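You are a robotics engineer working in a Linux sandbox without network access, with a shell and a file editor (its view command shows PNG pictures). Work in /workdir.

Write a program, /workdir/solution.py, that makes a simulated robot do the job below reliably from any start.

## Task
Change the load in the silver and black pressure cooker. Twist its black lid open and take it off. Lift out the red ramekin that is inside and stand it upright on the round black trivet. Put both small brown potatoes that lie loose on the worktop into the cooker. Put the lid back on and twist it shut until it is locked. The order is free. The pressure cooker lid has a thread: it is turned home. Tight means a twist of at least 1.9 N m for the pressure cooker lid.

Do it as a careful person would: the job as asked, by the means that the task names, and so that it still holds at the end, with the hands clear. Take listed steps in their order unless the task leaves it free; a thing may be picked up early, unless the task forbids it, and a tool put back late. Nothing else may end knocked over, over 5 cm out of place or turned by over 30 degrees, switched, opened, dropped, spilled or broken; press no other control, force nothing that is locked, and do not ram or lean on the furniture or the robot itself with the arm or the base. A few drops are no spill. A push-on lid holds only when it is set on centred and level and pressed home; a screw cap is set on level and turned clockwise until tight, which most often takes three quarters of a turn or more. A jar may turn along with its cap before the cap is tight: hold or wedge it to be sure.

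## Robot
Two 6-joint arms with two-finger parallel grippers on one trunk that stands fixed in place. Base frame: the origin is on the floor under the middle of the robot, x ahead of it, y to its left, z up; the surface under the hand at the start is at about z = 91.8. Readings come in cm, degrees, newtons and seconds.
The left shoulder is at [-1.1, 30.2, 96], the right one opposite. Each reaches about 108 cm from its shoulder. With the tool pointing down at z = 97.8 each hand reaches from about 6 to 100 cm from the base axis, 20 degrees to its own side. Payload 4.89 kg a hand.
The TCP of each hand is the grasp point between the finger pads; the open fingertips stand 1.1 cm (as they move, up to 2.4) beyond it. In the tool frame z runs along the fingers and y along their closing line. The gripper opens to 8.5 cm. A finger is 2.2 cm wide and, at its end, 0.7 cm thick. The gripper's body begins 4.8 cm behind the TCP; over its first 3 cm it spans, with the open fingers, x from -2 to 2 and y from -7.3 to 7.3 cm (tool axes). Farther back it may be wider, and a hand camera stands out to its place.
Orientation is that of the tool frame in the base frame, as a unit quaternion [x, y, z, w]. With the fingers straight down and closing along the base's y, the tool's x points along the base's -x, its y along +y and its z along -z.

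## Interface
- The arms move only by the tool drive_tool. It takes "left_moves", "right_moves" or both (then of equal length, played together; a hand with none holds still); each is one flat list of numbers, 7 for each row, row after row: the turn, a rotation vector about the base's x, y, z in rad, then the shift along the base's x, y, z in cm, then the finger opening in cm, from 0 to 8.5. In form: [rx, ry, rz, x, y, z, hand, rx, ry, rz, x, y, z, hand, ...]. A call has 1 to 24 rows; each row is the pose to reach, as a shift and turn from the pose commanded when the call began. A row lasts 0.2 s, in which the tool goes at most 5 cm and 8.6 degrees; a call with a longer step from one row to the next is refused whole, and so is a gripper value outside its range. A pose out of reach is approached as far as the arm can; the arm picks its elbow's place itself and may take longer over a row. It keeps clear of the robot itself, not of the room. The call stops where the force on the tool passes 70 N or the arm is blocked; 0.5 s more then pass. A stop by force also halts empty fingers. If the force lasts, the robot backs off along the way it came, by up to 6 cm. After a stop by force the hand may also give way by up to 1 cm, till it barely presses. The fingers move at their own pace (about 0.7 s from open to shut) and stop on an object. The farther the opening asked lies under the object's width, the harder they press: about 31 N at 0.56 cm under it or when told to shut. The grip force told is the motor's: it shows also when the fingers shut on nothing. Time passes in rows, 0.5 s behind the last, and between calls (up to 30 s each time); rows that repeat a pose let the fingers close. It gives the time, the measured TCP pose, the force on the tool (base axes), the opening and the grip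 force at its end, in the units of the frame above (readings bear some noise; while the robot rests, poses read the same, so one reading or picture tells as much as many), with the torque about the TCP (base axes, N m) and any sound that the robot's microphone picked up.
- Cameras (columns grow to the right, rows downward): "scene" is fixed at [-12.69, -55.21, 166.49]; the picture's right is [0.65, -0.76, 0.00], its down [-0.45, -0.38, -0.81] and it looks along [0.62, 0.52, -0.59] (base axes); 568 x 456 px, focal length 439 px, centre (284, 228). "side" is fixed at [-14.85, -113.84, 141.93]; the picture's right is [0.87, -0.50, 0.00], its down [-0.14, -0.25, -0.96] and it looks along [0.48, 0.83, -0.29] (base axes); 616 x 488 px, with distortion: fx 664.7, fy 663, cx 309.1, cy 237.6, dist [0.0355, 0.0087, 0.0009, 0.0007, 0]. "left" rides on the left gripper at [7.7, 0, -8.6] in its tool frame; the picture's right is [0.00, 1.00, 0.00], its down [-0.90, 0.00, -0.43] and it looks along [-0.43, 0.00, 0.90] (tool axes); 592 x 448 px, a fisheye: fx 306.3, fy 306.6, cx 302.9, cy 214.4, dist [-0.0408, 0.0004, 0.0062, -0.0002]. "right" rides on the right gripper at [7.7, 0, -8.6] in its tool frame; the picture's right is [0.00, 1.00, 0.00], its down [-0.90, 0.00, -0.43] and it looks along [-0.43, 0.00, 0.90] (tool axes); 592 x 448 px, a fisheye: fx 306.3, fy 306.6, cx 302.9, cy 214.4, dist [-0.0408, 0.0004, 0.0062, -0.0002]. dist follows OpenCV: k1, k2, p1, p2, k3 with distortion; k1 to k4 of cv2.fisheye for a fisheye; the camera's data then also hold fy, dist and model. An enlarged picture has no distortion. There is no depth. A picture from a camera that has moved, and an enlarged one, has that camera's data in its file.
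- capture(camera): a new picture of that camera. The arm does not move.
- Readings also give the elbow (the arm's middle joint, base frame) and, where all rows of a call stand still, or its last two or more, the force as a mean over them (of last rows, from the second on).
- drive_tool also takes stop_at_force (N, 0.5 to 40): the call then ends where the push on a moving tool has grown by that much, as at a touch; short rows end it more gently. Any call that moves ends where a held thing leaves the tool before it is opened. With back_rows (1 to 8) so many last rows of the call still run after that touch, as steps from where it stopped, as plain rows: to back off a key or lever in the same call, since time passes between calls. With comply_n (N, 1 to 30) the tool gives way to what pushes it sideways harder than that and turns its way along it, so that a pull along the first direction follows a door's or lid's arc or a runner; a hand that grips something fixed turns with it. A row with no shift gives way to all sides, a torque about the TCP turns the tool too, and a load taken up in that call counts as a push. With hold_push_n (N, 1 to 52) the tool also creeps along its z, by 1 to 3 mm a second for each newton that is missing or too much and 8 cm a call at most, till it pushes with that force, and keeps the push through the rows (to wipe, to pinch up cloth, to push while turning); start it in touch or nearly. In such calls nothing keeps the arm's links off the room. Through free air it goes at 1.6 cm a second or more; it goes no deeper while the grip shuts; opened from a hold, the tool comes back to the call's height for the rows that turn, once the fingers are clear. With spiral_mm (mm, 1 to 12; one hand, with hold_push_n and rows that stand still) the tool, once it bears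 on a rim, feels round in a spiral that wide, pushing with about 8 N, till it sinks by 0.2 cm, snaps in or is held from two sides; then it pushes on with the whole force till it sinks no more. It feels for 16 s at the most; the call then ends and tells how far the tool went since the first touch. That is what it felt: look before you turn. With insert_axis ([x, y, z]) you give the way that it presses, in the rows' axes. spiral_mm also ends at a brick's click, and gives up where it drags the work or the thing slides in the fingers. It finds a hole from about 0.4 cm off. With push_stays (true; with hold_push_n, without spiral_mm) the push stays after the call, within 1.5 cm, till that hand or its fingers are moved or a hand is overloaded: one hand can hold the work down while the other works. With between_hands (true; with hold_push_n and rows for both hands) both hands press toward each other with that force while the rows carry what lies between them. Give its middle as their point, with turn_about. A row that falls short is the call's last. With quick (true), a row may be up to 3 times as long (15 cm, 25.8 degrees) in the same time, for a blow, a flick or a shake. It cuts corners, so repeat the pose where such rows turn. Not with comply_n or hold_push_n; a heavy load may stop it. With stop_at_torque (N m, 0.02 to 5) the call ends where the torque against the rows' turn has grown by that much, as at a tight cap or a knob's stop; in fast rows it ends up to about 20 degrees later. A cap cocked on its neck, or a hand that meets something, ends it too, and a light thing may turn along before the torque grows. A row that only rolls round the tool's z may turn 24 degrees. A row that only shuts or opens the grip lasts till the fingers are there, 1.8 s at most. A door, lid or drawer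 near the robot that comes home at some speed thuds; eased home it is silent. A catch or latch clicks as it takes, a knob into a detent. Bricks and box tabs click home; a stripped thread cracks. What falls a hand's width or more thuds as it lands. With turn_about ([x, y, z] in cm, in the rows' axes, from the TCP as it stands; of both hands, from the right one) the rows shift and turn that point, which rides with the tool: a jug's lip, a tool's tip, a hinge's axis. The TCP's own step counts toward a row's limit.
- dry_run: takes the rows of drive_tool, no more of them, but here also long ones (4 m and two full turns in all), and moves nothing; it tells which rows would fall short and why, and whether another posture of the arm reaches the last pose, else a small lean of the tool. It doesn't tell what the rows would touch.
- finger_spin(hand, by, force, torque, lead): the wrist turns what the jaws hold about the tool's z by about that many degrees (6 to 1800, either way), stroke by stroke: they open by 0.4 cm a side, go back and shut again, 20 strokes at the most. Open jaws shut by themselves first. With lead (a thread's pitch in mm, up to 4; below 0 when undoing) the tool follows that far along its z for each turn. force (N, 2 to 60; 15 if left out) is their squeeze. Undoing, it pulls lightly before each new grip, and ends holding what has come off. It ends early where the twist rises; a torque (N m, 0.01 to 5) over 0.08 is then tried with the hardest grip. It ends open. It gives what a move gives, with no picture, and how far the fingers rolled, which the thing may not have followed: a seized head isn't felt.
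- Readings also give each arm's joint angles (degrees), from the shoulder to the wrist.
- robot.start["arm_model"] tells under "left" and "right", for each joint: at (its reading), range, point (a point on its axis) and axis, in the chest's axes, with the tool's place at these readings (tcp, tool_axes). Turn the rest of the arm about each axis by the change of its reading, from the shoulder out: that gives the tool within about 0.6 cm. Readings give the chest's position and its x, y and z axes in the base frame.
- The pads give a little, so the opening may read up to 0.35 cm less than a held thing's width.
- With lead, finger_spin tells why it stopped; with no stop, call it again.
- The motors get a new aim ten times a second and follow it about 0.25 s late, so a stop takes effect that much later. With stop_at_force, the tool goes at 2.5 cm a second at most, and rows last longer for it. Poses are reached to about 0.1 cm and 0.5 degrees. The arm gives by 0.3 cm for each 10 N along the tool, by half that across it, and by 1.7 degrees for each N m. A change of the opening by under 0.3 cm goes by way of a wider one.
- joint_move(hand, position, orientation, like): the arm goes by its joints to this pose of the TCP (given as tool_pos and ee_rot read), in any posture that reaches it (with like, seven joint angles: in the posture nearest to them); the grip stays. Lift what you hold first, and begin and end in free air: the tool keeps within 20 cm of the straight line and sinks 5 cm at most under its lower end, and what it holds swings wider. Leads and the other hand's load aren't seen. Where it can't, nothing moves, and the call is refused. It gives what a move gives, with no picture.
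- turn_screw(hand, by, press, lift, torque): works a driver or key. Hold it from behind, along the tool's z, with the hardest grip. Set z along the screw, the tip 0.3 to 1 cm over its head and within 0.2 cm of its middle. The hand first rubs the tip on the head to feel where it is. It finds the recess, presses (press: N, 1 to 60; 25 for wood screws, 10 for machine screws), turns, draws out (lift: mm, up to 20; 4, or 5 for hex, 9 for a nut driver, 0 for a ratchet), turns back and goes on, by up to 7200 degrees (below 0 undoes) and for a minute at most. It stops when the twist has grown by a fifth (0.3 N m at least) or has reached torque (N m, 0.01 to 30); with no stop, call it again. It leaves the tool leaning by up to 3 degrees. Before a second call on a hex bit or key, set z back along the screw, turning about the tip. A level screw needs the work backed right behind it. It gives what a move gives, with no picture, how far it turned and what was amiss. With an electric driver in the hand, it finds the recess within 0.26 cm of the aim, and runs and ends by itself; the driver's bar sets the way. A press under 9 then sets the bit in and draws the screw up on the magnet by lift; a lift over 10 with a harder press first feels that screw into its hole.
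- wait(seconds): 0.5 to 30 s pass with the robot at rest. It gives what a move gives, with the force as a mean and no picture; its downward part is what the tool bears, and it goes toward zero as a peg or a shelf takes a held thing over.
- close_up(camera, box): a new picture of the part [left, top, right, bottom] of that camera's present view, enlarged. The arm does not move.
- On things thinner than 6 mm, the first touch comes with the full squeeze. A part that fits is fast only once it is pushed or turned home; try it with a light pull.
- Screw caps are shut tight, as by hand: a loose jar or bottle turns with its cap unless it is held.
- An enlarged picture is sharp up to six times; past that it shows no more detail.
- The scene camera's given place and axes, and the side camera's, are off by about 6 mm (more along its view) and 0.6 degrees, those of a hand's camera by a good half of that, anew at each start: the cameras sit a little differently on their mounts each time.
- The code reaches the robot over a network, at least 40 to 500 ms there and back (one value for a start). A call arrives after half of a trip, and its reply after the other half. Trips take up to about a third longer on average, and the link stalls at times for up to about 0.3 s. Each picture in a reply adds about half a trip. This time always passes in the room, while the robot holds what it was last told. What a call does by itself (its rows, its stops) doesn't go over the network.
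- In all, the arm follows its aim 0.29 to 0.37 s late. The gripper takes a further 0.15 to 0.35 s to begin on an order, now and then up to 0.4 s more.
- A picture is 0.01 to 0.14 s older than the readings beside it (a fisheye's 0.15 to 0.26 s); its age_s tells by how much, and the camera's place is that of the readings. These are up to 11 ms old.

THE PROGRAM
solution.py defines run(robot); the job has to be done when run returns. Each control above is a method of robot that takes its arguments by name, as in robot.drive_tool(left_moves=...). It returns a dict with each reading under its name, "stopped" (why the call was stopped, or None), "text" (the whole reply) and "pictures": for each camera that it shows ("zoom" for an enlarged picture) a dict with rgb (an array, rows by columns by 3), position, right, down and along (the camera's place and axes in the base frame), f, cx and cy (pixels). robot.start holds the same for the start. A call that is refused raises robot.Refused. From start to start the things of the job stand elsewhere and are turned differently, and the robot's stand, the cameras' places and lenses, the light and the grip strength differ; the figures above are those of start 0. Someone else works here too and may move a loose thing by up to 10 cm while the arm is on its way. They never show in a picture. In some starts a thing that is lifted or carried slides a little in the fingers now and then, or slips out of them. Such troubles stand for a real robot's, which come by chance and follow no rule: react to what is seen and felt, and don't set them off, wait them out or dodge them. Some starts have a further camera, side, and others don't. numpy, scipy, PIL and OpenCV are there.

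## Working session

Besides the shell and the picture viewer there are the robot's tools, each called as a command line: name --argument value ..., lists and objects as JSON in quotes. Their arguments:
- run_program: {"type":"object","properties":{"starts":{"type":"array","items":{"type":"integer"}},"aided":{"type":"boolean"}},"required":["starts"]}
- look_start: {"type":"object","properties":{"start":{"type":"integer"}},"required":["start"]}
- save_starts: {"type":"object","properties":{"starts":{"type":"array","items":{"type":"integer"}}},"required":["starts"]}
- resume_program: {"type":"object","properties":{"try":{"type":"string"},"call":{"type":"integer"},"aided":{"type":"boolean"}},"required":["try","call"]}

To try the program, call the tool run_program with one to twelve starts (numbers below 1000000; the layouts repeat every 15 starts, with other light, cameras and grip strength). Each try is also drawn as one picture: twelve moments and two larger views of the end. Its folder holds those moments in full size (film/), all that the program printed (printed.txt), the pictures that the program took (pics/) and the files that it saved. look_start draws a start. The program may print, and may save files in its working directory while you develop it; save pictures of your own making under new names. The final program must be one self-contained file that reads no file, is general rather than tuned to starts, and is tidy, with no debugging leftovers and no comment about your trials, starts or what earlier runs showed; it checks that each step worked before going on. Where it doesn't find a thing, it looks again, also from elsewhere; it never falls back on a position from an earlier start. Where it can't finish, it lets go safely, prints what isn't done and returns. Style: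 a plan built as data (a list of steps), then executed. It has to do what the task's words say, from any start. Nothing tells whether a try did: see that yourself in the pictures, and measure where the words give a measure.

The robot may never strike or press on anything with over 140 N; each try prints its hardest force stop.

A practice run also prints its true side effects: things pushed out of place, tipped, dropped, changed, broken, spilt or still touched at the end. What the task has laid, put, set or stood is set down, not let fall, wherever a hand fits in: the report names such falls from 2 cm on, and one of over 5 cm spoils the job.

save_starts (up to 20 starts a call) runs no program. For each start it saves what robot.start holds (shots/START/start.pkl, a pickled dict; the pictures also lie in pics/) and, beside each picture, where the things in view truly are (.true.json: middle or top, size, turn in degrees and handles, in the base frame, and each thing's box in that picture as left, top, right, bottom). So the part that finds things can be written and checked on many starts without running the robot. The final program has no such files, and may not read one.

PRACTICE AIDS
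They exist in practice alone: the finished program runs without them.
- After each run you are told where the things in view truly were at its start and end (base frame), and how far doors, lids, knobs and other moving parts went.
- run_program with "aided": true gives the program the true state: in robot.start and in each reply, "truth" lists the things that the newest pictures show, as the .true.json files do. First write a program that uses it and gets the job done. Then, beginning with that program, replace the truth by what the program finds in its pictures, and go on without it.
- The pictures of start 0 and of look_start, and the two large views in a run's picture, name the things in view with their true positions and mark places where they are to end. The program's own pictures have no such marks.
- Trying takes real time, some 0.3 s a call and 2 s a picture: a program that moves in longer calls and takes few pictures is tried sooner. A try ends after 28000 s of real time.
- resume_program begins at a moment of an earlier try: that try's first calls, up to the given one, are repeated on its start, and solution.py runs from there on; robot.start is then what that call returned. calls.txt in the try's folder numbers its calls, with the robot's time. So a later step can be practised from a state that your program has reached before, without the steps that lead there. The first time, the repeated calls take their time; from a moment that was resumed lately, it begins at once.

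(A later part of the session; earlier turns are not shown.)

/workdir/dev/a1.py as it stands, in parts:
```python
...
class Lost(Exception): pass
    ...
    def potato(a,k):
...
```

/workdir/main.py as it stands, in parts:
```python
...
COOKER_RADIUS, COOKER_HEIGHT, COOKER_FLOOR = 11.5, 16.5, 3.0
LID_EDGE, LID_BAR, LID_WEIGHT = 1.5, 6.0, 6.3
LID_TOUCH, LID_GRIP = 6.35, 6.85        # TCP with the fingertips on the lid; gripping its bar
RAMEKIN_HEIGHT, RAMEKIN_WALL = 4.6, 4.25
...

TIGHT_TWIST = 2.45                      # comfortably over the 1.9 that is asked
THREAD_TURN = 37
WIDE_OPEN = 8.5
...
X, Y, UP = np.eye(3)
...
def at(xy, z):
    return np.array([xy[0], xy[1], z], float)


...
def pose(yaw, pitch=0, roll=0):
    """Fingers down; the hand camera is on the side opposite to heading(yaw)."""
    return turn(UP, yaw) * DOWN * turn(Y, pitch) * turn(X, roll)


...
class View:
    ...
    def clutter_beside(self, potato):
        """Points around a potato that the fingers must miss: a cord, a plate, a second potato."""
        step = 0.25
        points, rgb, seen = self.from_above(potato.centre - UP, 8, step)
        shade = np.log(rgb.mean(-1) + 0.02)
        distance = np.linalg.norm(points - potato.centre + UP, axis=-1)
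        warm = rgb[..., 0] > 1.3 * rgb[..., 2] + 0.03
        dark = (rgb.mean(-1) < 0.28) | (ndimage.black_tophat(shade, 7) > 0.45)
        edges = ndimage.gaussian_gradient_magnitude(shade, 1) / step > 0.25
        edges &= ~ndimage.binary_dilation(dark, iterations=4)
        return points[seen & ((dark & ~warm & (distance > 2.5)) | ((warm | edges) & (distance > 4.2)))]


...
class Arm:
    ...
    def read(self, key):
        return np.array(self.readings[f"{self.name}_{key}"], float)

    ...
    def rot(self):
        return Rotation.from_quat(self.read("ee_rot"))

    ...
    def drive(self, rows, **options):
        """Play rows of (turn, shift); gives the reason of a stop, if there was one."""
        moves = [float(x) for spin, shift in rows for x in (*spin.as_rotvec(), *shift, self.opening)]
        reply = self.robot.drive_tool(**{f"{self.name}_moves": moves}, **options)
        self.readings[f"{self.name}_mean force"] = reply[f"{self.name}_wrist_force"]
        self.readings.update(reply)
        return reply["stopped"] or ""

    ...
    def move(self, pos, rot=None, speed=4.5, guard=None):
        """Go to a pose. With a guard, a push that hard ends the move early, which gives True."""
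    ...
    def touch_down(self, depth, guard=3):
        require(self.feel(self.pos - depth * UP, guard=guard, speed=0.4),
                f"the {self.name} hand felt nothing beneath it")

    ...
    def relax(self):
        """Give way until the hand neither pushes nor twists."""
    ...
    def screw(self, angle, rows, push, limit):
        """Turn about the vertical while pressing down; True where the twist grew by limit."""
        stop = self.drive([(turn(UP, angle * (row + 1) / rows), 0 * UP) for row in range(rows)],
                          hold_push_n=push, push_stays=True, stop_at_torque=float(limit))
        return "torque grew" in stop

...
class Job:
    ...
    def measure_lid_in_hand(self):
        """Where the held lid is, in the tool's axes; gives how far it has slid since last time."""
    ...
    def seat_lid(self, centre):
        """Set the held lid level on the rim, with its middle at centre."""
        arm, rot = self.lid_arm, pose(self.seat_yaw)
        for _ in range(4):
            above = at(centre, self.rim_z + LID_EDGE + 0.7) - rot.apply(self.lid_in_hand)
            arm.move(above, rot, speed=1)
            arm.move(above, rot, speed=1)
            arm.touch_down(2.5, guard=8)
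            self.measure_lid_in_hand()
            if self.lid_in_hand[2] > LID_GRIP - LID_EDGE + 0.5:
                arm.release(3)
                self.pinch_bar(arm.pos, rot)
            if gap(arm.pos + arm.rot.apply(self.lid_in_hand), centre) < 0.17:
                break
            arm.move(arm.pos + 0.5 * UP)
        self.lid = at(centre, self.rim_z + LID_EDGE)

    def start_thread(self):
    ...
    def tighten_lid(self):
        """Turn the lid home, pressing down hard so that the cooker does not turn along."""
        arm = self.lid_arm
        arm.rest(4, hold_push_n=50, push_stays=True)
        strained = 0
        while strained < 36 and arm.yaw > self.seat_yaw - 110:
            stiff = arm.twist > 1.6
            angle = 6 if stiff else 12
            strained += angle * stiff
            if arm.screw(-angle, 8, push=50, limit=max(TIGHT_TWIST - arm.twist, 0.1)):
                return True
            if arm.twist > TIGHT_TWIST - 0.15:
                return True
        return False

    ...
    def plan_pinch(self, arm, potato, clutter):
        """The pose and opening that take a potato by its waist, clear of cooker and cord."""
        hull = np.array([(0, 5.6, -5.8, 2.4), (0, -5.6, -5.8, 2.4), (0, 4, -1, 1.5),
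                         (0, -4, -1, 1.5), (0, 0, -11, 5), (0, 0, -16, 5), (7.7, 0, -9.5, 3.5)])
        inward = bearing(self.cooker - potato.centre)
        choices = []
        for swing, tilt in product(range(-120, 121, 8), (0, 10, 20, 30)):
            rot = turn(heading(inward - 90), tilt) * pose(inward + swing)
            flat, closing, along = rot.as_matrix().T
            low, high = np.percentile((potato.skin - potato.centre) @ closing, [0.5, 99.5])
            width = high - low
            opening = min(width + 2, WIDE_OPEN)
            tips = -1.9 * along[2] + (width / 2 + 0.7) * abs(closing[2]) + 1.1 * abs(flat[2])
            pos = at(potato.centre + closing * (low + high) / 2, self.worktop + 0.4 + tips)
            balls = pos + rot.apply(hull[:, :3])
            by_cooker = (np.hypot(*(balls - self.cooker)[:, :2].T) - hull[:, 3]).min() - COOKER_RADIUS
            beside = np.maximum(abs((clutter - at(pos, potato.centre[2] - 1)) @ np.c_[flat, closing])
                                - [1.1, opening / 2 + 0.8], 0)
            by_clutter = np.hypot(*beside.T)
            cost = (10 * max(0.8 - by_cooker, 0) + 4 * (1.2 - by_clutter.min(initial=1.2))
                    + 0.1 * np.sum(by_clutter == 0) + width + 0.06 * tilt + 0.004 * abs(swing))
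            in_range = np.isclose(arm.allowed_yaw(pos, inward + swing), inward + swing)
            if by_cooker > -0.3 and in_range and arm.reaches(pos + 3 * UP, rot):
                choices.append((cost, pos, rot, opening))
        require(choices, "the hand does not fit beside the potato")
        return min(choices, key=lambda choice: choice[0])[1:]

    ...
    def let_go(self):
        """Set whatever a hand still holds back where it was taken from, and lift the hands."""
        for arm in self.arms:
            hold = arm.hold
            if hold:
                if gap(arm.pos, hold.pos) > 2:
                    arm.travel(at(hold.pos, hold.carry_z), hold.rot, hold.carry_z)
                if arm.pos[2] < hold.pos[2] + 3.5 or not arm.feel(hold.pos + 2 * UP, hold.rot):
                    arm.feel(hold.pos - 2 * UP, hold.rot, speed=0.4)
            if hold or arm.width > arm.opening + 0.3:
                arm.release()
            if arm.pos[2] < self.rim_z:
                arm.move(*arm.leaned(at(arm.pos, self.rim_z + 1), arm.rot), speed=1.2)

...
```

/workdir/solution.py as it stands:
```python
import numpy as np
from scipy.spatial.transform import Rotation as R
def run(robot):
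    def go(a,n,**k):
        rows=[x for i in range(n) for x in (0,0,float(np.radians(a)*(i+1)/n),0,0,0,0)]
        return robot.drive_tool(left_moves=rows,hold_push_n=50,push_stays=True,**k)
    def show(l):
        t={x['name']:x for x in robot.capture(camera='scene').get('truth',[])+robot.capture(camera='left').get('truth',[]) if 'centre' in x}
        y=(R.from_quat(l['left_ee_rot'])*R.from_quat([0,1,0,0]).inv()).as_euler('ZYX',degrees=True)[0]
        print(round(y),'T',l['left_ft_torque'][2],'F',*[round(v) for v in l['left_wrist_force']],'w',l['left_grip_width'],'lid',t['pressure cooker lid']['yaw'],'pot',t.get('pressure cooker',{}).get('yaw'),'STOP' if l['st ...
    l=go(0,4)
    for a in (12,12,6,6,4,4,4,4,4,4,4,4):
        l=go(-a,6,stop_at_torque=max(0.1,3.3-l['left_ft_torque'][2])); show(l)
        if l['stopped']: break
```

```bash
cd /workdir && ./py - <<'EOF'
s=open('main.py').read()
def rep(a,b):
    global s
    assert s.count(a)==1,(a,s.count(a))
    s=s.replace(a,b)
rep("LID_TOUCH, LID_GRIP = 6.35, 6.85 ","LID_TOUCH, LID_GRIP = 6.35, 6.7  ")
rep("TIGHT_TWIST = 2.45                      # comfortably over the 1.9 that is asked\n",
    "TIGHT_TWIST, PEAK_TWIST = 2.2, 2.8      # at rest and while turning; 1.9 is asked\n")
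rep("""            if arm.screw(-angle, 8, push=50, limit=max(TIGHT_TWIST - arm.twist, 0.1)):
                return True
            if arm.twist > TIGHT_TWIST - 0.15:
                return True
""","""            peaked = arm.screw(-angle, 8, push=50, limit=max(PEAK_TWIST - arm.twist, 0.1))
            if peaked or arm.twist > TIGHT_TWIST:
                return True
""")
rep("""            arm.touch_down(2.5, guard=8)
            self.measure_lid_in_hand()
""","""            arm.touch_down(2.5, guard=8)
            arm.hold = arm.hold._replace(pos=arm.pos, rot=rot)
            self.measure_lid_in_hand()
""")
rep("""        arm, rot = self.lid_arm, pose(self.seat_yaw)
        for _ in range(4):
""","""        arm, rot = self.lid_arm, pose(self.seat_yaw)
        self.lid = at(centre, self.rim_z + LID_EDGE)
        for _ in range(4):
""")
rep("""            arm.move(arm.pos + 0.5 * UP)
        self.lid = at(centre, self.rim_z + LID_EDGE)
""","""            arm.move(arm.pos + 0.5 * UP)
""")
rep('''        """Set whatever a hand still holds back where it was taken from, and lift the hands."""
        for arm in self.arms:
            hold = arm.hold
            if hold:
                if gap''','''        """Set whatever a hand still holds back where it last rested, and lift the hands."""
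        for arm in self.arms:
            hold = arm.hold
            if hold and np.linalg.norm(arm.pos - hold.pos) < 0.7:
                arm.relax()
            elif hold:
                if gap''')
open('main.py','w').write(s)
EOF
awk 'length>100{print FILENAME": "FNR": "length}' main.py; cat dev/trace.py; cat dev/s.sh; ./mk; tail -5 solution.py
```

```text
main.py: 261: 103
main.py: 339: 101
main.py: 912: 102
main.py: 913: 101


# ======== dev tracing wrapper (not part of the final program)
import pickle, traceback, builtins, sys
_run=run
LAYOUT=[(0,0)]*15
for i,p in {10:(51.3,37.2),7:(53.1,45),2:(54,34.4),3:(45.1,44.1),4:(49.8,36.4),5:(45.9,21.6),6:(50.8,24.7),8:(50.7,31.9),9:(47.6,45.2),11:(47.2,34.9),12:(57.3,37.5),13:(47.6,28.6),14:(50.85,40.4),1:(54,35.85),0:(44.7,35.5)}.items(): LAYOUT[i]=p
def run(robot):
    LOG=open('log.txt','w'); n=[0]
    def log(*a): builtins.print(*a,file=LOG,flush=True)
    def f(x):
        if isinstance(x,Potato): return 'P'+f(x.centre)
        if isinstance(x,Outline): return x.name
        if isinstance(x,Rotation): return 'R'+f((x*DOWN.inv()).as_euler('ZYX',degrees=True))
        if isinstance(x,np.ndarray): return '('+' '.join('%.2f'%v for v in x)+')' if x.ndim==1 and len(x)<8 else 'arr%s'%(x.shape,)
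        if isinstance(x,(list,tuple)): return '['+' '.join(map(f,x))+']'
        if isinstance(x,float): return '%.2f'%x
        if isinstance(x,Arm): return x.name
        if isinstance(x,View): return 'view'
        return str(x)
    def wrap(cls,name,pre=False):
        o=getattr(cls,name)
        def w(s,*a,**k):
            if pre: log('==',name,*map(f,a))
            r=o(s,*a,**k)
            if not pre: log('   .',name,*map(f,a),'->',f(r),f(s.lid_in_hand) if name=='measure_lid_in_hand' else '',(f([h.mount_error for h in s.arms]),s.worktop,f(s.lid_place)) if name.startswith('check') else '')
            return r
        setattr(cls,name,w); return w
    for m in('find','potatoes','bar_yaw'): wrap(View,m)
    for m in('measure_lid_in_hand','lid_comes_up','plan_pinch'): wrap(Job,m)
    for m in('grip_lid','lay_lid_aside','seat_lid','tighten_lid','let_go','grip_ramekin','pick_potato','find_room'): wrap(Job,m,True)
    PLAN[:]=[s._replace(act=wrap(Job,s.act.__name__,True) if getattr(Job,s.act.__name__) is s.act else getattr(Job,s.act.__name__),check=wrap(Job,s.check.__name__) if getattr(Job,s.check.__name__) is s.check else getattr(Job,s.check.__name__)) for s in PLAN]
    vi=View.__init__
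    def init(s,picture,pos,rot,width,err):
        vi(s,picture,pos,rot,width,err)
        p=dict(picture); p.pop('rgb'); who=[fr.name for fr in traceback.extract_stack() if hasattr(Job,fr.name) and fr.name not in('look_freely','__init__')]
        pickle.dump((dict(picture),pos,rot.as_quat(),width,err,who),open(f'v{n[0]:03d}.pkl','wb')); log('  ',n[0],'look',*who[-2:])
    View.__init__=init
    tv=[t for t in robot.start.get('truth') or [] if t['name']=='trivet']
    tv=tv and (tv[0].get('top') or tv[0].get('centre'))
    faults=[list(x) for x in FAULTS.get(min(range(15),key=lambda i:gap(LAYOUT[i],tv)),[])] if tv else []
    def inject(k):
        # fault = [held name, calling job method, 'up'|'side', fraction of the move]
        if not faults: return
        fr=sys._getframe(2); arm=fr.f_locals['self']; names=[x.name for x in traceback.extract_stack()]
        name,who,way,part=faults[0]
        rows=np.array(k[arm.name+'_moves']).reshape(-1,7)
        d=np.hypot(rows[:,3],rows[:,4]) if way=='side' else rows[:,5]
        if arm.hold and arm.hold.name==name and who in names and d[-1]>(12 if way=='side' else 8):
            i=max(int(np.argmax(d>=part*d[-1]))-1,0); rows[i:i+4,6]=arm.hold.width+(0.5 if name!='potato' else 1.2)
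            k[arm.name+'_moves']=[float(x) for x in rows.ravel()]; log('!! INJECT',faults.pop(0))
    class R:
        start=robot.start; Refused=robot.Refused
        def capture(s,**k):
            n[0]+=1; r=robot.capture(**k)
            if r.get('truth'): log('     truth',*[(t['name'][-6:],t['centre'],t['yaw'],t['tilt']) for t in r['truth'] if 'centre' in t and t['name'] in('pressure cooker','pressure cooker lid','ramekin','potato','trivet')])
            return r
        def drive_tool(s,**k):
            inject(k)
            l=robot.drive_tool(**k); n[0]+=1; h='left' if 'left_moves' in k else 'right'
            x=[v for v in l['text'].split('\n') if not any(w in v[:32] for w in('truth','joint','clock','tool_pos','ee_rot','wrist_f','ft_t','grip_w','finger_f','elbow','chest','mean force','still pressing','stops so far'))]
            x=' '.join(x).replace('the force on the tool changed by as much as was asked','TOUCH').replace(h+' hand: ','').replace('stopped in ','')[:110]
            log(n[0],l['clock'],h[0],*l[h+'_tool_pos'],'R',*(Rotation.from_quat(l[h+'_ee_rot'])*DOWN.inv()).as_euler('ZYX',degrees=True).round().astype(int),'F',*l.get(h+'_mean force',l[h+'_wrist_force']),'T',l[h+'_ft_torque'][2],'w',l[h+'_grip_width'],round(l[h+'_finger_force']),x)
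            return l
    def p(*a): log('!!',*a); builtins.print(n[0],*a)
    globals()['print']=p
    try: _run(R())
    except Exception: log(traceback.format_exc()); raise
#!/bin/bash
# s.sh runprefix : troubles, slides, sounds
for d in /workdir/runs/$1_*; do echo "## $(basename $d) $(grep -c seat_lid\ \( $d/log.txt) seats; grip $(grep -m1 -E ' w 1\.[4-6]' $d/log.txt | sed 's/.* w [0-9.]* //')"; grep -E "^!! [^D]|heard|left the tool|Traceback|out of reach|leant|measure_lid_in_hand -> (0\.[5-9]|[1-9])" $d/log.txt | cut -c1-170; done
    def p(*a): log('!!',*a); builtins.print(n[0],*a)
    globals()['print']=p
    try: _run(R())
    except Exception: log(traceback.format_exc()); raise
FAULTS={}
```

```bash
cd /workdir && ./py - <<'EOF'
s=open('main.py').read()
def rep(a,b):
    global s
    assert s.count(a)==1,(a,s.count(a))
    s=s.replace(a,b)
rep("""        return points[seen & ((dark & ~warm & (distance > 2.5)) | ((warm | edges) & (distance > 4.2)))]
""","""        cord, others = dark & ~warm & (distance > 2.5), (warm | edges) & (distance > 4.2)
        return points[seen & (cord | others)]
""")
rep("""        moves = [float(x) for spin, shift in rows for x in (*spin.as_rotvec(), *shift, self.opening)]
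""","""        moves = [float(number) for spin, shift in rows
                 for number in (*spin.as_rotvec(), *shift, self.opening)]
""")
rep("""            balls = pos + rot.apply(hull[:, :3])
            by_cooker = (np.hypot(*(balls - self.cooker)[:, :2].T) - hull[:, 3]).min() - COOKER_RADIUS
            beside = np.maximum(abs((clutter - at(pos, potato.centre[2] - 1)) @ np.c_[flat, closing])
                                - [1.1, opening / 2 + 0.8], 0)
            by_clutter = np.hypot(*beside.T)
""","""            balls = pos + rot.apply(hull[:, :3]) - self.cooker
            by_cooker = (np.hypot(*balls[:, :2].T) - hull[:, 3]).min() - COOKER_RADIUS
            beside = abs((clutter - at(pos, potato.centre[2] - 1)) @ np.c_[flat, closing])
            by_clutter = np.hypot(*np.maximum(beside - [1.1, opening / 2 + 0.8], 0).T)
""")
open('main.py','w').write(s)
EOF
awk 'length>100{print FILENAME": "FNR": "length}' main.py; ./mk; ./py -m pyflakes main.py 2>&1 | head; diff dev/main_019.py main.py | head -90
```

```text
python3.13: No module named pyflakes
22c22
< LID_TOUCH, LID_GRIP = 6.35, 6.85        # TCP with the fingertips on the lid; gripping its bar
---
> LID_TOUCH, LID_GRIP = 6.35, 6.7         # TCP with the fingertips on the lid; gripping its bar
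27c27
< TIGHT_TWIST = 2.45                      # comfortably over the 1.9 that is asked
---
> TIGHT_TWIST, PEAK_TWIST = 2.2, 2.8      # at rest and while turning; 1.9 is asked
261c261,262
<         return points[seen & ((dark & ~warm & (distance > 2.5)) | ((warm | edges) & (distance > 4.2)))]
---
>         cord, others = dark & ~warm & (distance > 2.5), (warm | edges) & (distance > 4.2)
>         return points[seen & (cord | others)]
339c340,341
<         moves = [float(x) for spin, shift in rows for x in (*spin.as_rotvec(), *shift, self.opening)]
---
>         moves = [float(number) for spin, shift in rows
>                  for number in (*spin.as_rotvec(), *shift, self.opening)]
727a730
>         self.lid = at(centre, self.rim_z + LID_EDGE)
732a736
>             arm.hold = arm.hold._replace(pos=arm.pos, rot=rot)
740d743
<         self.lid = at(centre, self.rim_z + LID_EDGE)
766,768c769,770
<             if arm.screw(-angle, 8, push=50, limit=max(TIGHT_TWIST - arm.twist, 0.1)):
<                 return True
<             if arm.twist > TIGHT_TWIST - 0.15:
---
>             peaked = arm.screw(-angle, 8, push=50, limit=max(PEAK_TWIST - arm.twist, 0.1))
>             if peaked or arm.twist > TIGHT_TWIST:
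911,915c913,916
<             balls = pos + rot.apply(hull[:, :3])
<             by_cooker = (np.hypot(*(balls - self.cooker)[:, :2].T) - hull[:, 3]).min() - COOKER_RADIUS
<             beside = np.maximum(abs((clutter - at(pos, potato.centre[2] - 1)) @ np.c_[flat, closing])
<                                 - [1.1, opening / 2 + 0.8], 0)
<             by_clutter = np.hypot(*beside.T)
---
>             balls = pos + rot.apply(hull[:, :3]) - self.cooker
>             by_cooker = (np.hypot(*balls[:, :2].T) - hull[:, 3]).min() - COOKER_RADIUS
>             beside = abs((clutter - at(pos, potato.centre[2] - 1)) @ np.c_[flat, closing])
>             by_clutter = np.hypot(*np.maximum(beside - [1.1, opening / 2 + 0.8], 0).T)
971c972
<         """Set whatever a hand still holds back where it was taken from, and lift the hands."""
---
>         """Set whatever a hand still holds back where it last rested, and lift the hands."""
974c975,977
<             if hold:
---
>             if hold and np.linalg.norm(arm.pos - hold.pos) < 0.7:
>                 arm.relax()
>             elif hold:
```

run_program --starts '[55,56,57,58,59,60,61,62,63,64,65,66]'

```text
start 55: the program ran to its end; ended at 446 s after 203 calls; force stops 0; side effects: none; picture: runs/021_start55/film.png
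truly, at the start (base frame, cm): pressure cooker middle [65.0, 5.0, 100.0], turned -90.0 degrees; trivet top [51.3, 37.2, 93.6], turned -44.0 degrees; potato middle [45.7, 1.2, 93.5], turned 8.0 degrees; potato middle [45.1, -53.1, 93.9], turned -151.0 degrees; pressure cooker lid middle [65.0, 5.0, 111.9], turned -90.0 degrees; cooker cook key middle [54.0, 7.3, 96.2], slid to -0.0 (shut 0.0, open 0.2); cooker off key middle [54.0, 2.7, 96.2], slid to -0.0 (shut 0.0, open 0.2); trivet middle [51.3, 37.2, 92.7], turned -44.0 degrees
truly, at the end (base frame, cm): pressure cooker middle [64.9, 5.0, 100.0], turned -91.0 degrees; ramekin middle [51.4, 36.8, 95.9], turned -41.0 degrees; trivet top [51.3, 37.2, 93.6], turned -44.0 degrees; potato middle [65.3, 0.5, 96.5], turned -98.0 degrees; potato middle [64.8, 9.2, 96.9], turned -84.0 degrees; trivet middle [51.3, 37.2, 92.7], turned -44.0 degrees; pressure cooker lid middle [64.9, 5.0, 111.9], turned -89.0 degrees; cooker cook key middle [54.0, 7.3, 96.2], slid to -0.0 (shut 0.0, open 0.2)
truly, parts that move: cooker cook key slides from 0 (shut) to 2 (open) mm: -0 at the start, -0 to -0 on the way, -0 at the end; cooker off key slides from 0 (shut) to 2 (open) mm: -0 at the start, -0 to -0 on the way, -0 at the end; linen drawer slides from 0 (shut) to 400 (open) mm: 0 at the start, 0 to 0 on the way, 0 at the end; corn starch box flap turns from 0 (shut) to 170 (open) degrees: 100 at the start, 100 to 100 on the way, 100 at the end; cutlery drawer slides from 0 (shut) to 400 (open) mm: 0 at the start, 0 to 0 on the way, 0 at the end; utensil drawer slides from 0 (shut) to 400 (open) mm: 0 at the start, 0 to 0 on the way, 0 at the end; end drawer slides from 0 (shut) to 400 (open) mm: 0 at the start, 0 to 0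 on the way, 0 at the end
203 Done: the ramekin is on the trivet and both potatoes are in the locked cooker.

start 56: the program ran to its end; ended at 493 s after 224 calls; force stops 0; side effects: none; picture: runs/021_start56/film.png
truly, at the start (base frame, cm): pressure cooker middle [60.0, 0.0, 100.0], turned -90.0 degrees; trivet top [47.2, 34.9, 93.6], turned -123.0 degrees; potato middle [43.2, -45.2, 93.5], turned -79.0 degrees; potato middle [55.3, -31.7, 93.9], turned -26.0 degrees; pressure cooker lid middle [60.0, 0.0, 111.9], turned -90.0 degrees; cooker cook key middle [49.0, 2.3, 96.2], slid to -0.0 (shut 0.0, open 0.2); cooker off key middle [49.0, -2.3, 96.2], slid to -0.0 (shut 0.0, open 0.2); pressure cooker cord middle [64.0, -23.9, 94.7]; pressure cooker plug middle [67.0, -27.0, 92.9], turned -90.0 degrees
truly, at the end (base frame, cm): pressure cooker middle [60.0, 0.0, 100.0], turned -91.0 degrees; ramekin middle [47.1, 34.8, 95.9], turned -34.0 degrees; trivet top [47.2, 34.9, 93.6], turned -123.0 degrees; potato middle [59.9, -4.5, 96.5], turned 102.0 degrees; potato middle [60.2, 4.0, 96.9], turned -68.0 degrees; trivet middle [47.2, 34.9, 92.7], turned -123.0 degrees; pressure cooker lid middle [60.0, 0.0, 111.9], turned -90.0 degrees; pressure cooker cord middle [64.0, -23.9, 94.7]; cooker cook key middle [49.0, 2.3, 96.2], slid to -0.0 (shut 0.0, open 0.2); cooker off key middle [49.0, -2.2, 96.2], slid to -0.0 (shut 0.0, open 0.2)
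truly, parts that move: cooker cook key slides from 0 (shut) to 2 (open) mm: -0 at the start, -0 to -0 on the way, -0 at the end; cooker off key slides from 0 (shut) to 2 (open) mm: -0 at the start, -0 to -0 on the way, -0 at the end; linen drawer slides from 0 (shut) to 400 (open) mm: 0 at the start, 0 to 0 on the way, 0 at the end; corn starch box flap turns from 0 (shut) to 170 (open) degrees: 100 at the start, 100 to 100 on the way, 100 at the end; cutlery drawer slides from 0 (shut) to 400 (open) mm: 0 at the start, 0 to 0 on the way, 0 at the end; utensil drawer slides from 0 (shut) to 400 (open) mm: 0 at the start, 0 to 0 on the way, 0 at the end; end drawer slides from 0 (shut) to 400 (open) mm: 0 at the start, 0 to 0 on the way, 0 at the end
73 Trying to stand the ramekin on the trivet: the ramekin slipped out of the fingers.
224 Done: the ramekin is on the trivet and both potatoes are in the locked cooker.

start 57: the program ran to its end; ended at 761 s after 312 calls; force stops 0; side effects: none; picture: runs/021_start57/film.png
truly, at the start (base frame, cm): pressure cooker middle [70.0, -5.0, 100.0], turned -90.0 degrees; trivet top [57.3, 37.6, 93.6], turned 104.0 degrees; potato middle [54.1, -14.1, 93.5], turned 84.0 degrees; potato middle [60.6, -58.5, 93.9], turned -76.0 degrees; pressure cooker lid middle [70.0, -5.0, 111.9], turned -90.0 degrees; cooker cook key middle [59.0, -2.7, 96.2], slid to -0.0 (shut 0.0, open 0.2); cooker off key middle [59.0, -7.3, 96.2], slid to -0.0 (shut 0.0, open 0.2)
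truly, at the end (base frame, cm): pressure cooker middle [69.8, -5.0, 100.0], turned -92.0 degrees; ramekin middle [57.6, 37.9, 95.9], turned -139.0 degrees; trivet top [57.3, 37.6, 93.6], turned 104.0 degrees; potato middle [69.8, -0.5, 96.5], turned 92.0 degrees; potato middle [69.8, -8.9, 96.9], turned 114.0 degrees; trivet middle [57.3, 37.6, 92.7], turned 104.0 degrees; pressure cooker lid middle [69.8, -5.0, 111.9], turned -91.0 degrees
truly, parts that move: cooker cook key slides from 0 (shut) to 2 (open) mm: -0 at the start, -0 to -0 on the way, -0 at the end; cooker off key slides from 0 (shut) to 2 (open) mm: -0 at the start, -0 to -0 on the way, -0 at the end; linen drawer slides from 0 (shut) to 400 (open) mm: 0 at the start, 0 to 0 on the way, 0 at the end; corn starch box flap turns from 0 (shut) to 170 (open) degrees: 100 at the start, 100 to 100 on the way, 100 at the end; baking soda box flap turns from 0 (shut) to 170 (open) degrees: 84 at the start, 84 to 84 on the way, 84 at the end; cutlery drawer slides from 0 (shut) to 400 (open) mm: 0 at the start, 0 to 0 on the way, 0 at the end; utensil drawer slides from 0 (shut) to 400 (open) mm: 0 at the start, 0 to 0 on the way, 0 at the end; end drawer slides from 0 (shut) to 400 (open) mm: 0 at the start, 0 to 0 on the way, 0 at the end
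80 Trying to stand the ramekin on the trivet: the left arm fell short.
99 Trying to stand the ramekin on the trivet: the left arm fell short.
118 Trying to stand the ramekin on the trivet: the left arm fell short.
137 Trying to stand the ramekin on the trivet: the ramekin slipped out of the fingers.
155 Trying to stand the ramekin on the trivet: the left arm fell short.
312 Done: the ramekin is on the trivet and both potatoes are in the locked cooker.

start 58: the program ran to its end; ended at 437 s after 202 calls; force stops 0; side effects: none; picture: runs/021_start58/film.png
truly, at the start (base frame, cm): pressure cooker middle [60.0, 0.0, 100.0], turned -90.0 degrees; trivet top [47.6, 28.8, 93.6], turned -52.0 degrees; potato middle [55.4, -33.3, 93.5], turned -25.0 degrees; potato middle [38.4, -38.8, 93.9], turned -116.0 degrees; pressure cooker lid middle [60.0, 0.0, 111.9], turned -90.0 degrees; cooker cook key middle [49.0, 2.3, 96.2], slid to -0.0 (shut 0.0, open 0.2); cooker off key middle [49.0, -2.3, 96.2], slid to -0.0 (shut 0.0, open 0.2); pressure cooker cord middle [64.0, -23.9, 94.7]; trivet middle [47.6, 28.8, 92.7], turned -52.0 degrees; pressure cooker plug middle [67.0, -27.0, 92.9], turned -90.0 degrees
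truly, at the end (base frame, cm): pressure cooker middle [60.0, 0.0, 100.0], turned -90.0 degrees; ramekin middle [47.4, 28.7, 95.9], turned -42.0 degrees; trivet top [47.6, 28.8, 93.6], turned -52.0 degrees; potato middle [60.0, 4.2, 96.5], turned 63.0 degrees; potato middle [60.0, -4.2, 96.9], turned 85.0 degrees; trivet middle [47.6, 28.8, 92.7], turned -52.0 degrees; pressure cooker lid middle [60.0, 0.0, 111.9], turned -89.0 degrees; pressure cooker cord middle [64.0, -23.9, 94.7]; cooker cook key middle [49.0, 2.3, 96.2], slid to -0.0 (shut 0.0, open 0.2); cooker off key middle [49.0, -2.2, 96.2], slid to -0.0 (shut 0.0, open 0.2)
truly, parts that move: cooker cook key slides from 0 (shut) to 2 (open) mm: -0 at the start, -0 to -0 on the way, -0 at the end; cooker off key slides from 0 (shut) to 2 (open) mm: -0 at the start, -0 to -0 on the way, -0 at the end; linen drawer slides from 0 (shut) to 400 (open) mm: 0 at the start, 0 to 0 on the way, 0 at the end; corn starch box flap turns from 0 (shut) to 170 (open) degrees: 100 at the start, 100 to 100 on the way, 100 at the end; cutlery drawer slides from 0 (shut) to 400 (open) mm: 0 at the start, 0 to 0 on the way, 0 at the end; utensil drawer slides from 0 (shut) to 400 (open) mm: 0 at the start, 0 to 0 on the way, 0 at the end; end drawer slides from 0 (shut) to 400 (open) mm: 0 at the start, 0 to 0 on the way, 0 at the end
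202 Done: the ramekin is on the trivet and both potatoes are in the locked cooker.

start 59: the program ran to its end; ended at 519 s after 239 calls; force stops 0; side effects: none; picture: runs/021_start59/film.png
truly, at the start (base frame, cm): pressure cooker middle [65.0, 0.0, 100.0], turned -90.0 degrees; trivet top [50.9, 40.5, 93.6], turned 151.0 degrees; potato middle [45.3, -0.8, 93.5], turned -17.0 degrees; potato middle [58.2, -38.0, 93.9], turned 173.0 degrees; pressure cooker lid middle [65.0, 0.0, 111.9], turned -90.0 degrees; cooker off key middle [54.0, -2.3, 96.2], slid to -0.0 (shut 0.0, open 0.2); cooker cook key middle [54.0, 2.3, 96.2], slid to -0.0 (shut 0.0, open 0.2); pressure cooker cord middle [69.0, -23.9, 94.7]
truly, at the end (base frame, cm): pressure cooker middle [65.0, 0.0, 100.0], turned -91.0 degrees; ramekin middle [50.6, 40.3, 95.9], turned -43.0 degrees; trivet top [50.9, 40.5, 93.6], turned 151.0 degrees; potato middle [64.9, -4.2, 96.5], turned -109.0 degrees; potato middle [65.0, 4.1, 96.9], turned -82.0 degrees; trivet middle [50.9, 40.5, 92.7], turned 151.0 degrees; pressure cooker lid middle [65.0, 0.0, 111.9], turned -90.0 degrees
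truly, parts that move: cooker off key slides from 0 (shut) to 2 (open) mm: -0 at the start, -0 to -0 on the way, -0 at the end; cooker cook key slides from 0 (shut) to 2 (open) mm: -0 at the start, -0 to -0 on the way, -0 at the end; linen drawer slides from 0 (shut) to 400 (open) mm: 0 at the start, 0 to 0 on the way, 0 at the end; corn starch box flap turns from 0 (shut) to 170 (open) degrees: 100 at the start, 100 to 100 on the way, 100 at the end; baking soda box flap turns from 0 (shut) to 170 (open) degrees: 84 at the start, 84 to 84 on the way, 84 at the end; cutlery drawer slides from 0 (shut) to 400 (open) mm: 0 at the start, 0 to 0 on the way, 0 at the end; utensil drawer slides from 0 (shut) to 400 (open) mm: 0 at the start, 0 to 0 on the way, 0 at the end; end drawer slides from 0 (shut) to 400 (open) mm: 0 at the start, 0 to 0 on the way, 0 at the end
170 Trying to put the lid on and twist it tight: the lid slipped out of the fingers.
239 Done: the ramekin is on the trivet and both potatoes are in the locked cooker.

start 60: the program ran to its end; ended at 523 s after 204 calls; force stops 0; side effects: none; picture: runs/021_start60/film.png
truly, at the start (base frame, cm): pressure cooker middle [60.0, 0.0, 100.0], turned -90.0 degrees; trivet top [44.7, 35.5, 93.6], turned -172.0 degrees; potato middle [56.1, -44.2, 93.5], turned -10.0 degrees; potato middle [49.9, -34.3, 93.9], turned 61.0 degrees; pressure cooker lid middle [60.0, 0.0, 111.9], turned -90.0 degrees; pressure cooker cord middle [64.0, -23.9, 94.7]; cooker cook key middle [49.0, 2.3, 96.2], slid to -0.0 (shut 0.0, open 0.2); pressure cooker plug middle [67.0, -27.0, 92.9], turned -90.0 degrees; cooker off key middle [49.0, -2.3, 96.2], slid to -0.0 (shut 0.0, open 0.2)
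truly, at the end (base frame, cm): pressure cooker middle [60.0, 0.0, 100.0], turned -91.0 degrees; ramekin middle [44.5, 35.1, 95.9], turned -41.0 degrees; trivet top [44.7, 35.5, 93.6], turned -172.0 degrees; potato middle [59.9, -4.3, 96.5], turned -115.0 degrees; potato middle [60.2, 4.9, 96.9], turned 93.0 degrees; trivet middle [44.7, 35.5, 92.7], turned -172.0 degrees; pressure cooker lid middle [60.0, 0.0, 111.9], turned -90.0 degrees; pressure cooker cord middle [63.9, -23.9, 94.7]; cooker cook key middle [49.0, 2.4, 96.2], slid to -0.0 (shut 0.0, open 0.2); cooker off key middle [49.0, -2.2, 96.2], slid to -0.0 (shut 0.0, open 0.2)
truly, parts that move: cooker cook key slides from 0 (shut) to 2 (open) mm: -0 at the start, -0 to -0 on the way, -0 at the end; cooker off key slides from 0 (shut) to 2 (open) mm: -0 at the start, -0 to -0 on the way, -0 at the end; linen drawer slides from 0 (shut) to 400 (open) mm: 0 at the start, 0 to 0 on the way, 0 at the end; corn starch box flap turns from 0 (shut) to 170 (open) degrees: 100 at the start, 100 to 100 on the way, 100 at the end; cutlery drawer slides from 0 (shut) to 400 (open) mm: 0 at the start, 0 to 0 on the way, 0 at the end; end drawer slides from 0 (shut) to 400 (open) mm: 0 at the start, 0 to 0 on the way, 0 at the end
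204 Done: the ramekin is on the trivet and both potatoes are in the locked cooker.

start 61: the program ran to its end; ended at 468 s after 204 calls; force stops 0; side effects: none; picture: runs/021_start61/film.png
truly, at the start (base frame, cm): pressure cooker middle [65.0, 5.0, 100.0], turned -90.0 degrees; trivet top [53.9, 35.9, 93.6], turned 77.0 degrees; potato middle [63.1, -18.3, 93.5], turned -14.0 degrees; potato middle [52.2, -18.8, 93.9], turned -5.0 degrees; pressure cooker lid middle [65.0, 5.0, 111.9], turned -90.0 degrees; cooker off key middle [54.0, 2.7, 96.2], slid to -0.0 (shut 0.0, open 0.2); cooker cook key middle [54.0, 7.3, 96.2], slid to -0.0 (shut 0.0, open 0.2)
truly, at the end (base frame, cm): pressure cooker middle [65.0, 5.0, 100.0], turned -90.0 degrees; ramekin middle [53.8, 35.5, 95.9], turned -45.0 degrees; trivet top [53.9, 35.9, 93.6], turned 77.0 degrees; potato middle [64.8, 0.8, 96.5], turned 104.0 degrees; potato middle [65.0, 9.7, 96.9], turned 99.0 degrees; trivet middle [53.9, 35.9, 92.7], turned 77.0 degrees; pressure cooker lid middle [65.0, 5.0, 111.9], turned -90.0 degrees; cooker cook key middle [54.0, 7.3, 96.2], slid to -0.0 (shut 0.0, open 0.2)
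truly, parts that move: cooker off key slides from 0 (shut) to 2 (open) mm: -0 at the start, -0 to -0 on the way, -0 at the end; cooker cook key slides from 0 (shut) to 2 (open) mm: -0 at the start, -0 to -0 on the way, -0 at the end; linen drawer slides from 0 (shut) to 400 (open) mm: 0 at the start, 0 to 0 on the way, 0 at the end; corn starch box flap turns from 0 (shut) to 170 (open) degrees: 100 at the start, 100 to 100 on the way, 100 at the end; cutlery drawer slides from 0 (shut) to 400 (open) mm: 0 at the start, 0 to 0 on the way, 0 at the end; utensil drawer slides from 0 (shut) to 400 (open) mm: 0 at the start, 0 to 0 on the way, 0 at the end; end drawer slides from 0 (shut) to 400 (open) mm: 0 at the start, 0 to 0 on the way, 0 at the end
204 Done: the ramekin is on the trivet and both potatoes are in the locked cooker.

start 62: the program ran to its end; ended at 444 s after 203 calls; force stops 0; side effects: none; picture: runs/021_start62/film.png
truly, at the start (base frame, cm): pressure cooker middle [65.0, 0.0, 100.0], turned -90.0 degrees; trivet top [54.0, 34.4, 93.6], turned 62.0 degrees; potato middle [54.7, -19.8, 93.5], turned -18.0 degrees; potato middle [45.6, -32.6, 93.9], turned -55.0 degrees; pressure cooker lid middle [65.0, 0.0, 111.9], turned -90.0 degrees; cooker cook key middle [54.0, 2.3, 96.2], slid to -0.0 (shut 0.0, open 0.2); cooker off key middle [54.0, -2.3, 96.2], slid to -0.0 (shut 0.0, open 0.2); trivet middle [54.0, 34.4, 92.7], turned 62.0 degrees
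truly, at the end (base frame, cm): pressure cooker middle [65.0, 0.0, 100.0], turned -90.0 degrees; ramekin middle [53.9, 34.1, 95.9], turned -44.0 degrees; trivet top [54.0, 34.4, 93.6], turned 62.0 degrees; potato middle [64.9, -4.4, 96.5], turned -115.0 degrees; potato middle [65.2, 5.0, 96.9], turned 67.0 degrees; trivet middle [54.0, 34.4, 92.7], turned 62.0 degrees; pressure cooker lid middle [65.0, 0.0, 111.9], turned -89.0 degrees
truly, parts that move: cooker cook key slides from 0 (shut) to 2 (open) mm: -0 at the start, -0 to -0 on the way, -0 at the end; cooker off key slides from 0 (shut) to 2 (open) mm: -0 at the start, -0 to -0 on the way, -0 at the end; linen drawer slides from 0 (shut) to 400 (open) mm: 0 at the start, 0 to 0 on the way, 0 at the end; corn starch box flap turns from 0 (shut) to 170 (open) degrees: 100 at the start, 100 to 100 on the way, 100 at the end; cutlery drawer slides from 0 (shut) to 400 (open) mm: 0 at the start, 0 to 0 on the way, 0 at the end; utensil drawer slides from 0 (shut) to 400 (open) mm: 0 at the start, 0 to 0 on the way, 0 at the end; end drawer slides from 0 (shut) to 400 (open) mm: 0 at the start, 0 to 0 on the way, 0 at the end
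203 Done: the ramekin is on the trivet and both potatoes are in the locked cooker.

start 63: the program ran to its end; ended at 523 s after 223 calls; force stops 0; side effects: none; picture: runs/021_start63/film.png
truly, at the start (base frame, cm): pressure cooker middle [60.0, -5.0, 100.0], turned -90.0 degrees; trivet top [45.1, 44.1, 93.6], turned -103.0 degrees; potato middle [59.0, -29.9, 93.5], turned 115.0 degrees; potato middle [54.9, -51.2, 93.9], turned -115.0 degrees; pressure cooker lid middle [60.0, -5.0, 111.9], turned -90.0 degrees; cooker cook key middle [49.0, -2.7, 96.2], slid to -0.0 (shut 0.0, open 0.2); cooker off key middle [49.0, -7.3, 96.2], slid to -0.0 (shut 0.0, open 0.2)
truly, at the end (base frame, cm): pressure cooker middle [60.0, -5.0, 100.0], turned -90.0 degrees; ramekin middle [44.8, 43.7, 95.9], turned -49.0 degrees; trivet top [45.1, 44.1, 93.6], turned -103.0 degrees; potato middle [60.1, -0.5, 96.5], turned 76.0 degrees; potato middle [59.9, -9.0, 96.9], turned 86.0 degrees; pressure cooker lid middle [60.0, -5.0, 111.9], turned -89.0 degrees; trivet middle [45.1, 44.1, 92.7], turned -103.0 degrees; cooker off key middle [49.0, -7.2, 96.2], slid to -0.0 (shut 0.0, open 0.2); pressure cooker cord middle [64.0, -29.0, 94.7]; cooker cook key middle [49.0, -2.6, 96.2], slid to -0.0 (shut 0.0, open 0.2)
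truly, parts that move: cooker cook key slides from 0 (shut) to 2 (open) mm: -0 at the start, -0 to -0 on the way, -0 at the end; cooker off key slides from 0 (shut) to 2 (open) mm: -0 at the start, -0 to -0 on the way, -0 at the end; linen drawer slides from 0 (shut) to 400 (open) mm: 0 at the start, 0 to 0 on the way, 0 at the end; corn starch box flap turns from 0 (shut) to 170 (open) degrees: 100 at the start, 100 to 100 on the way, 100 at the end; baking soda box flap turns from 0 (shut) to 170 (open) degrees: 84 at the start, 84 to 84 on the way, 84 at the end; cutlery drawer slides from 0 (shut) to 400 (open) mm: 0 at the start, 0 to 0 on the way, 0 at the end; utensil drawer slides from 0 (shut) to 400 (open) mm: 0 at the start, 0 to 0 on the way, 0 at the end; end drawer slides from 0 (shut) to 400 (open) mm: 0 at the start, 0 to 0 on the way, 0 at the end
223 Done: the ramekin is on the trivet and both potatoes are in the locked cooker.

start 64: the program ran to its end; ended at 442 s after 202 calls; force stops 0; side effects: none; picture: runs/021_start64/film.png
truly, at the start (base frame, cm): pressure cooker middle [60.0, 0.0, 100.0], turned -90.0 degrees; trivet top [49.8, 36.4, 93.6], turned 97.0 degrees; potato middle [41.5, -21.5, 93.5], turned -88.0 degrees; potato middle [43.8, -36.6, 93.9], turned 38.0 degrees; pressure cooker lid middle [60.0, 0.0, 111.9], turned -90.0 degrees; cooker cook key middle [49.0, 2.3, 96.2], slid to -0.0 (shut 0.0, open 0.2); cooker off key middle [49.0, -2.3, 96.2], slid to -0.0 (shut 0.0, open 0.2); pressure cooker cord middle [64.0, -23.9, 94.7]; pressure cooker plug middle [67.0, -27.0, 92.9], turned -90.0 degrees
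truly, at the end (base frame, cm): pressure cooker middle [60.0, 0.0, 100.0], turned -90.0 degrees; ramekin middle [49.3, 36.5, 95.9], turned -46.0 degrees; trivet top [49.8, 36.4, 93.6], turned 97.0 degrees; potato middle [60.4, -4.4, 96.5], turned -130.0 degrees; potato middle [59.9, 4.7, 96.9], turned 35.0 degrees; trivet middle [49.8, 36.4, 92.7], turned 97.0 degrees; pressure cooker lid middle [60.0, 0.0, 111.9], turned -90.0 degrees; pressure cooker cord middle [64.0, -23.9, 94.7]; cooker off key middle [49.0, -2.2, 96.2], slid to -0.0 (shut 0.0, open 0.2); cooker cook key middle [49.1, 2.3, 96.2], slid to -0.0 (shut 0.0, open 0.2)
truly, parts that move: cooker cook key slides from 0 (shut) to 2 (open) mm: -0 at the start, -0 to -0 on the way, -0 at the end; cooker off key slides from 0 (shut) to 2 (open) mm: -0 at the start, -0 to -0 on the way, -0 at the end; linen drawer slides from 0 (shut) to 400 (open) mm: 0 at the start, 0 to 0 on the way, 0 at the end; corn starch box flap turns from 0 (shut) to 170 (open) degrees: 100 at the start, 100 to 100 on the way, 100 at the end; cutlery drawer slides from 0 (shut) to 400 (open) mm: 0 at the start, 0 to 0 on the way, 0 at the end; utensil drawer slides from 0 (shut) to 400 (open) mm: 0 at the start, 0 to 0 on the way, 0 at the end; end drawer slides from 0 (shut) to 400 (open) mm: 0 at the start, 0 to 0 on the way, 0 at the end
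202 Done: the ramekin is on the trivet and both potatoes are in the locked cooker.

start 65: the program ran to its end; ended at 520 s after 231 calls; force stops 0; side effects: none; picture: runs/021_start65/film.png
truly, at the start (base frame, cm): pressure cooker middle [60.0, -5.0, 100.0], turned -90.0 degrees; trivet top [45.9, 21.6, 93.6], turned -4.0 degrees; potato middle [58.2, -27.0, 93.5], turned -117.0 degrees; potato middle [40.8, -47.8, 93.9], turned -63.0 degrees; pressure cooker lid middle [60.0, -5.0, 111.9], turned -90.0 degrees; cooker cook key middle [49.0, -2.7, 96.2], slid to -0.0 (shut 0.0, open 0.2); trivet middle [45.9, 21.6, 92.7], turned -4.0 degrees; cooker off key middle [49.0, -7.3, 96.2], slid to -0.0 (shut 0.0, open 0.2)
truly, at the end (base frame, cm): pressure cooker middle [60.0, -5.0, 100.0], turned -90.0 degrees; ramekin middle [45.7, 21.4, 95.9], turned -34.0 degrees; trivet top [45.9, 21.6, 93.6], turned -4.0 degrees; potato middle [60.1, -0.8, 96.5], turned -112.0 degrees; potato middle [59.9, -9.6, 96.9], turned -130.0 degrees; trivet middle [45.9, 21.6, 92.7], turned -4.0 degrees; pressure cooker lid middle [60.0, -5.0, 111.9], turned -90.0 degrees; cooker off key middle [49.0, -7.2, 96.2], slid to -0.0 (shut 0.0, open 0.2); pressure cooker cord middle [64.0, -28.9, 94.7]; cooker cook key middle [49.0, -2.7, 96.2], slid to -0.0 (shut 0.0, open 0.2)
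truly, parts that move: cooker cook key slides from 0 (shut) to 2 (open) mm: -0 at the start, -0 to -0 on the way, -0 at the end; cooker off key slides from 0 (shut) to 2 (open) mm: -0 at the start, -0 to -0 on the way, -0 at the end; linen drawer slides from 0 (shut) to 400 (open) mm: 0 at the start, 0 to 0 on the way, 0 at the end; corn starch box flap turns from 0 (shut) to 170 (open) degrees: 100 at the start, 100 to 100 on the way, 100 at the end; cutlery drawer slides from 0 (shut) to 400 (open) mm: 0 at the start, 0 to 0 on the way, 0 at the end; utensil drawer slides from 0 (shut) to 400 (open) mm: 0 at the start, 0 to 0 on the way, 0 at the end; end drawer slides from 0 (shut) to 400 (open) mm: 0 at the start, 0 to 0 on the way, 0 at the end
166 Trying to put the lid on and twist it tight: the lid slipped out of the fingers.
231 Done: the ramekin is on the trivet and both potatoes are in the locked cooker.

start 66: the program ran to its end; ended at 457 s after 202 calls; force stops 0; side effects: none; picture: runs/021_start66/film.png
truly, at the start (base frame, cm): pressure cooker middle [65.0, 0.0, 100.0], turned -90.0 degrees; trivet top [50.8, 24.7, 93.6], turned 116.0 degrees; potato middle [57.6, -39.7, 93.5], turned 163.0 degrees; potato middle [69.8, -20.0, 93.9], turned -107.0 degrees; pressure cooker lid middle [65.0, 0.0, 111.9], turned -90.0 degrees; cooker cook key middle [54.0, 2.3, 96.2], slid to -0.0 (shut 0.0, open 0.2); cooker off key middle [54.0, -2.3, 96.2], slid to -0.0 (shut 0.0, open 0.2); trivet middle [50.8, 24.7, 92.7], turned 116.0 degrees
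truly, at the end (base frame, cm): pressure cooker middle [65.0, 0.0, 100.0], turned -90.0 degrees; ramekin middle [50.4, 24.7, 95.9], turned -31.0 degrees; trivet top [50.8, 24.7, 93.6], turned 116.0 degrees; potato middle [65.2, 4.3, 96.5], turned -132.0 degrees; potato middle [64.8, -4.2, 96.9], turned 110.0 degrees; trivet middle [50.8, 24.7, 92.7], turned 116.0 degrees; pressure cooker lid middle [65.0, 0.0, 111.9], turned -89.0 degrees
truly, parts that move: cooker cook key slides from 0 (shut) to 2 (open) mm: -0 at the start, -0 to -0 on the way, -0 at the end; cooker off key slides from 0 (shut) to 2 (open) mm: -0 at the start, -0 to -0 on the way, -0 at the end; linen drawer slides from 0 (shut) to 400 (open) mm: 0 at the start, 0 to 0 on the way, 0 at the end; corn starch box flap turns from 0 (shut) to 170 (open) degrees: 100 at the start, 100 to 100 on the way, 100 at the end; cutlery drawer slides from 0 (shut) to 400 (open) mm: 0 at the start, 0 to 0 on the way, 0 at the end; utensil drawer slides from 0 (shut) to 400 (open) mm: 0 at the start, 0 to 0 on the way, 0 at the end; end drawer slides from 0 (shut) to 400 (open) mm: 0 at the start, 0 to 0 on the way, 0 at the end
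202 Done: the ramekin is on the trivet and both potatoes are in the locked cooker.
```

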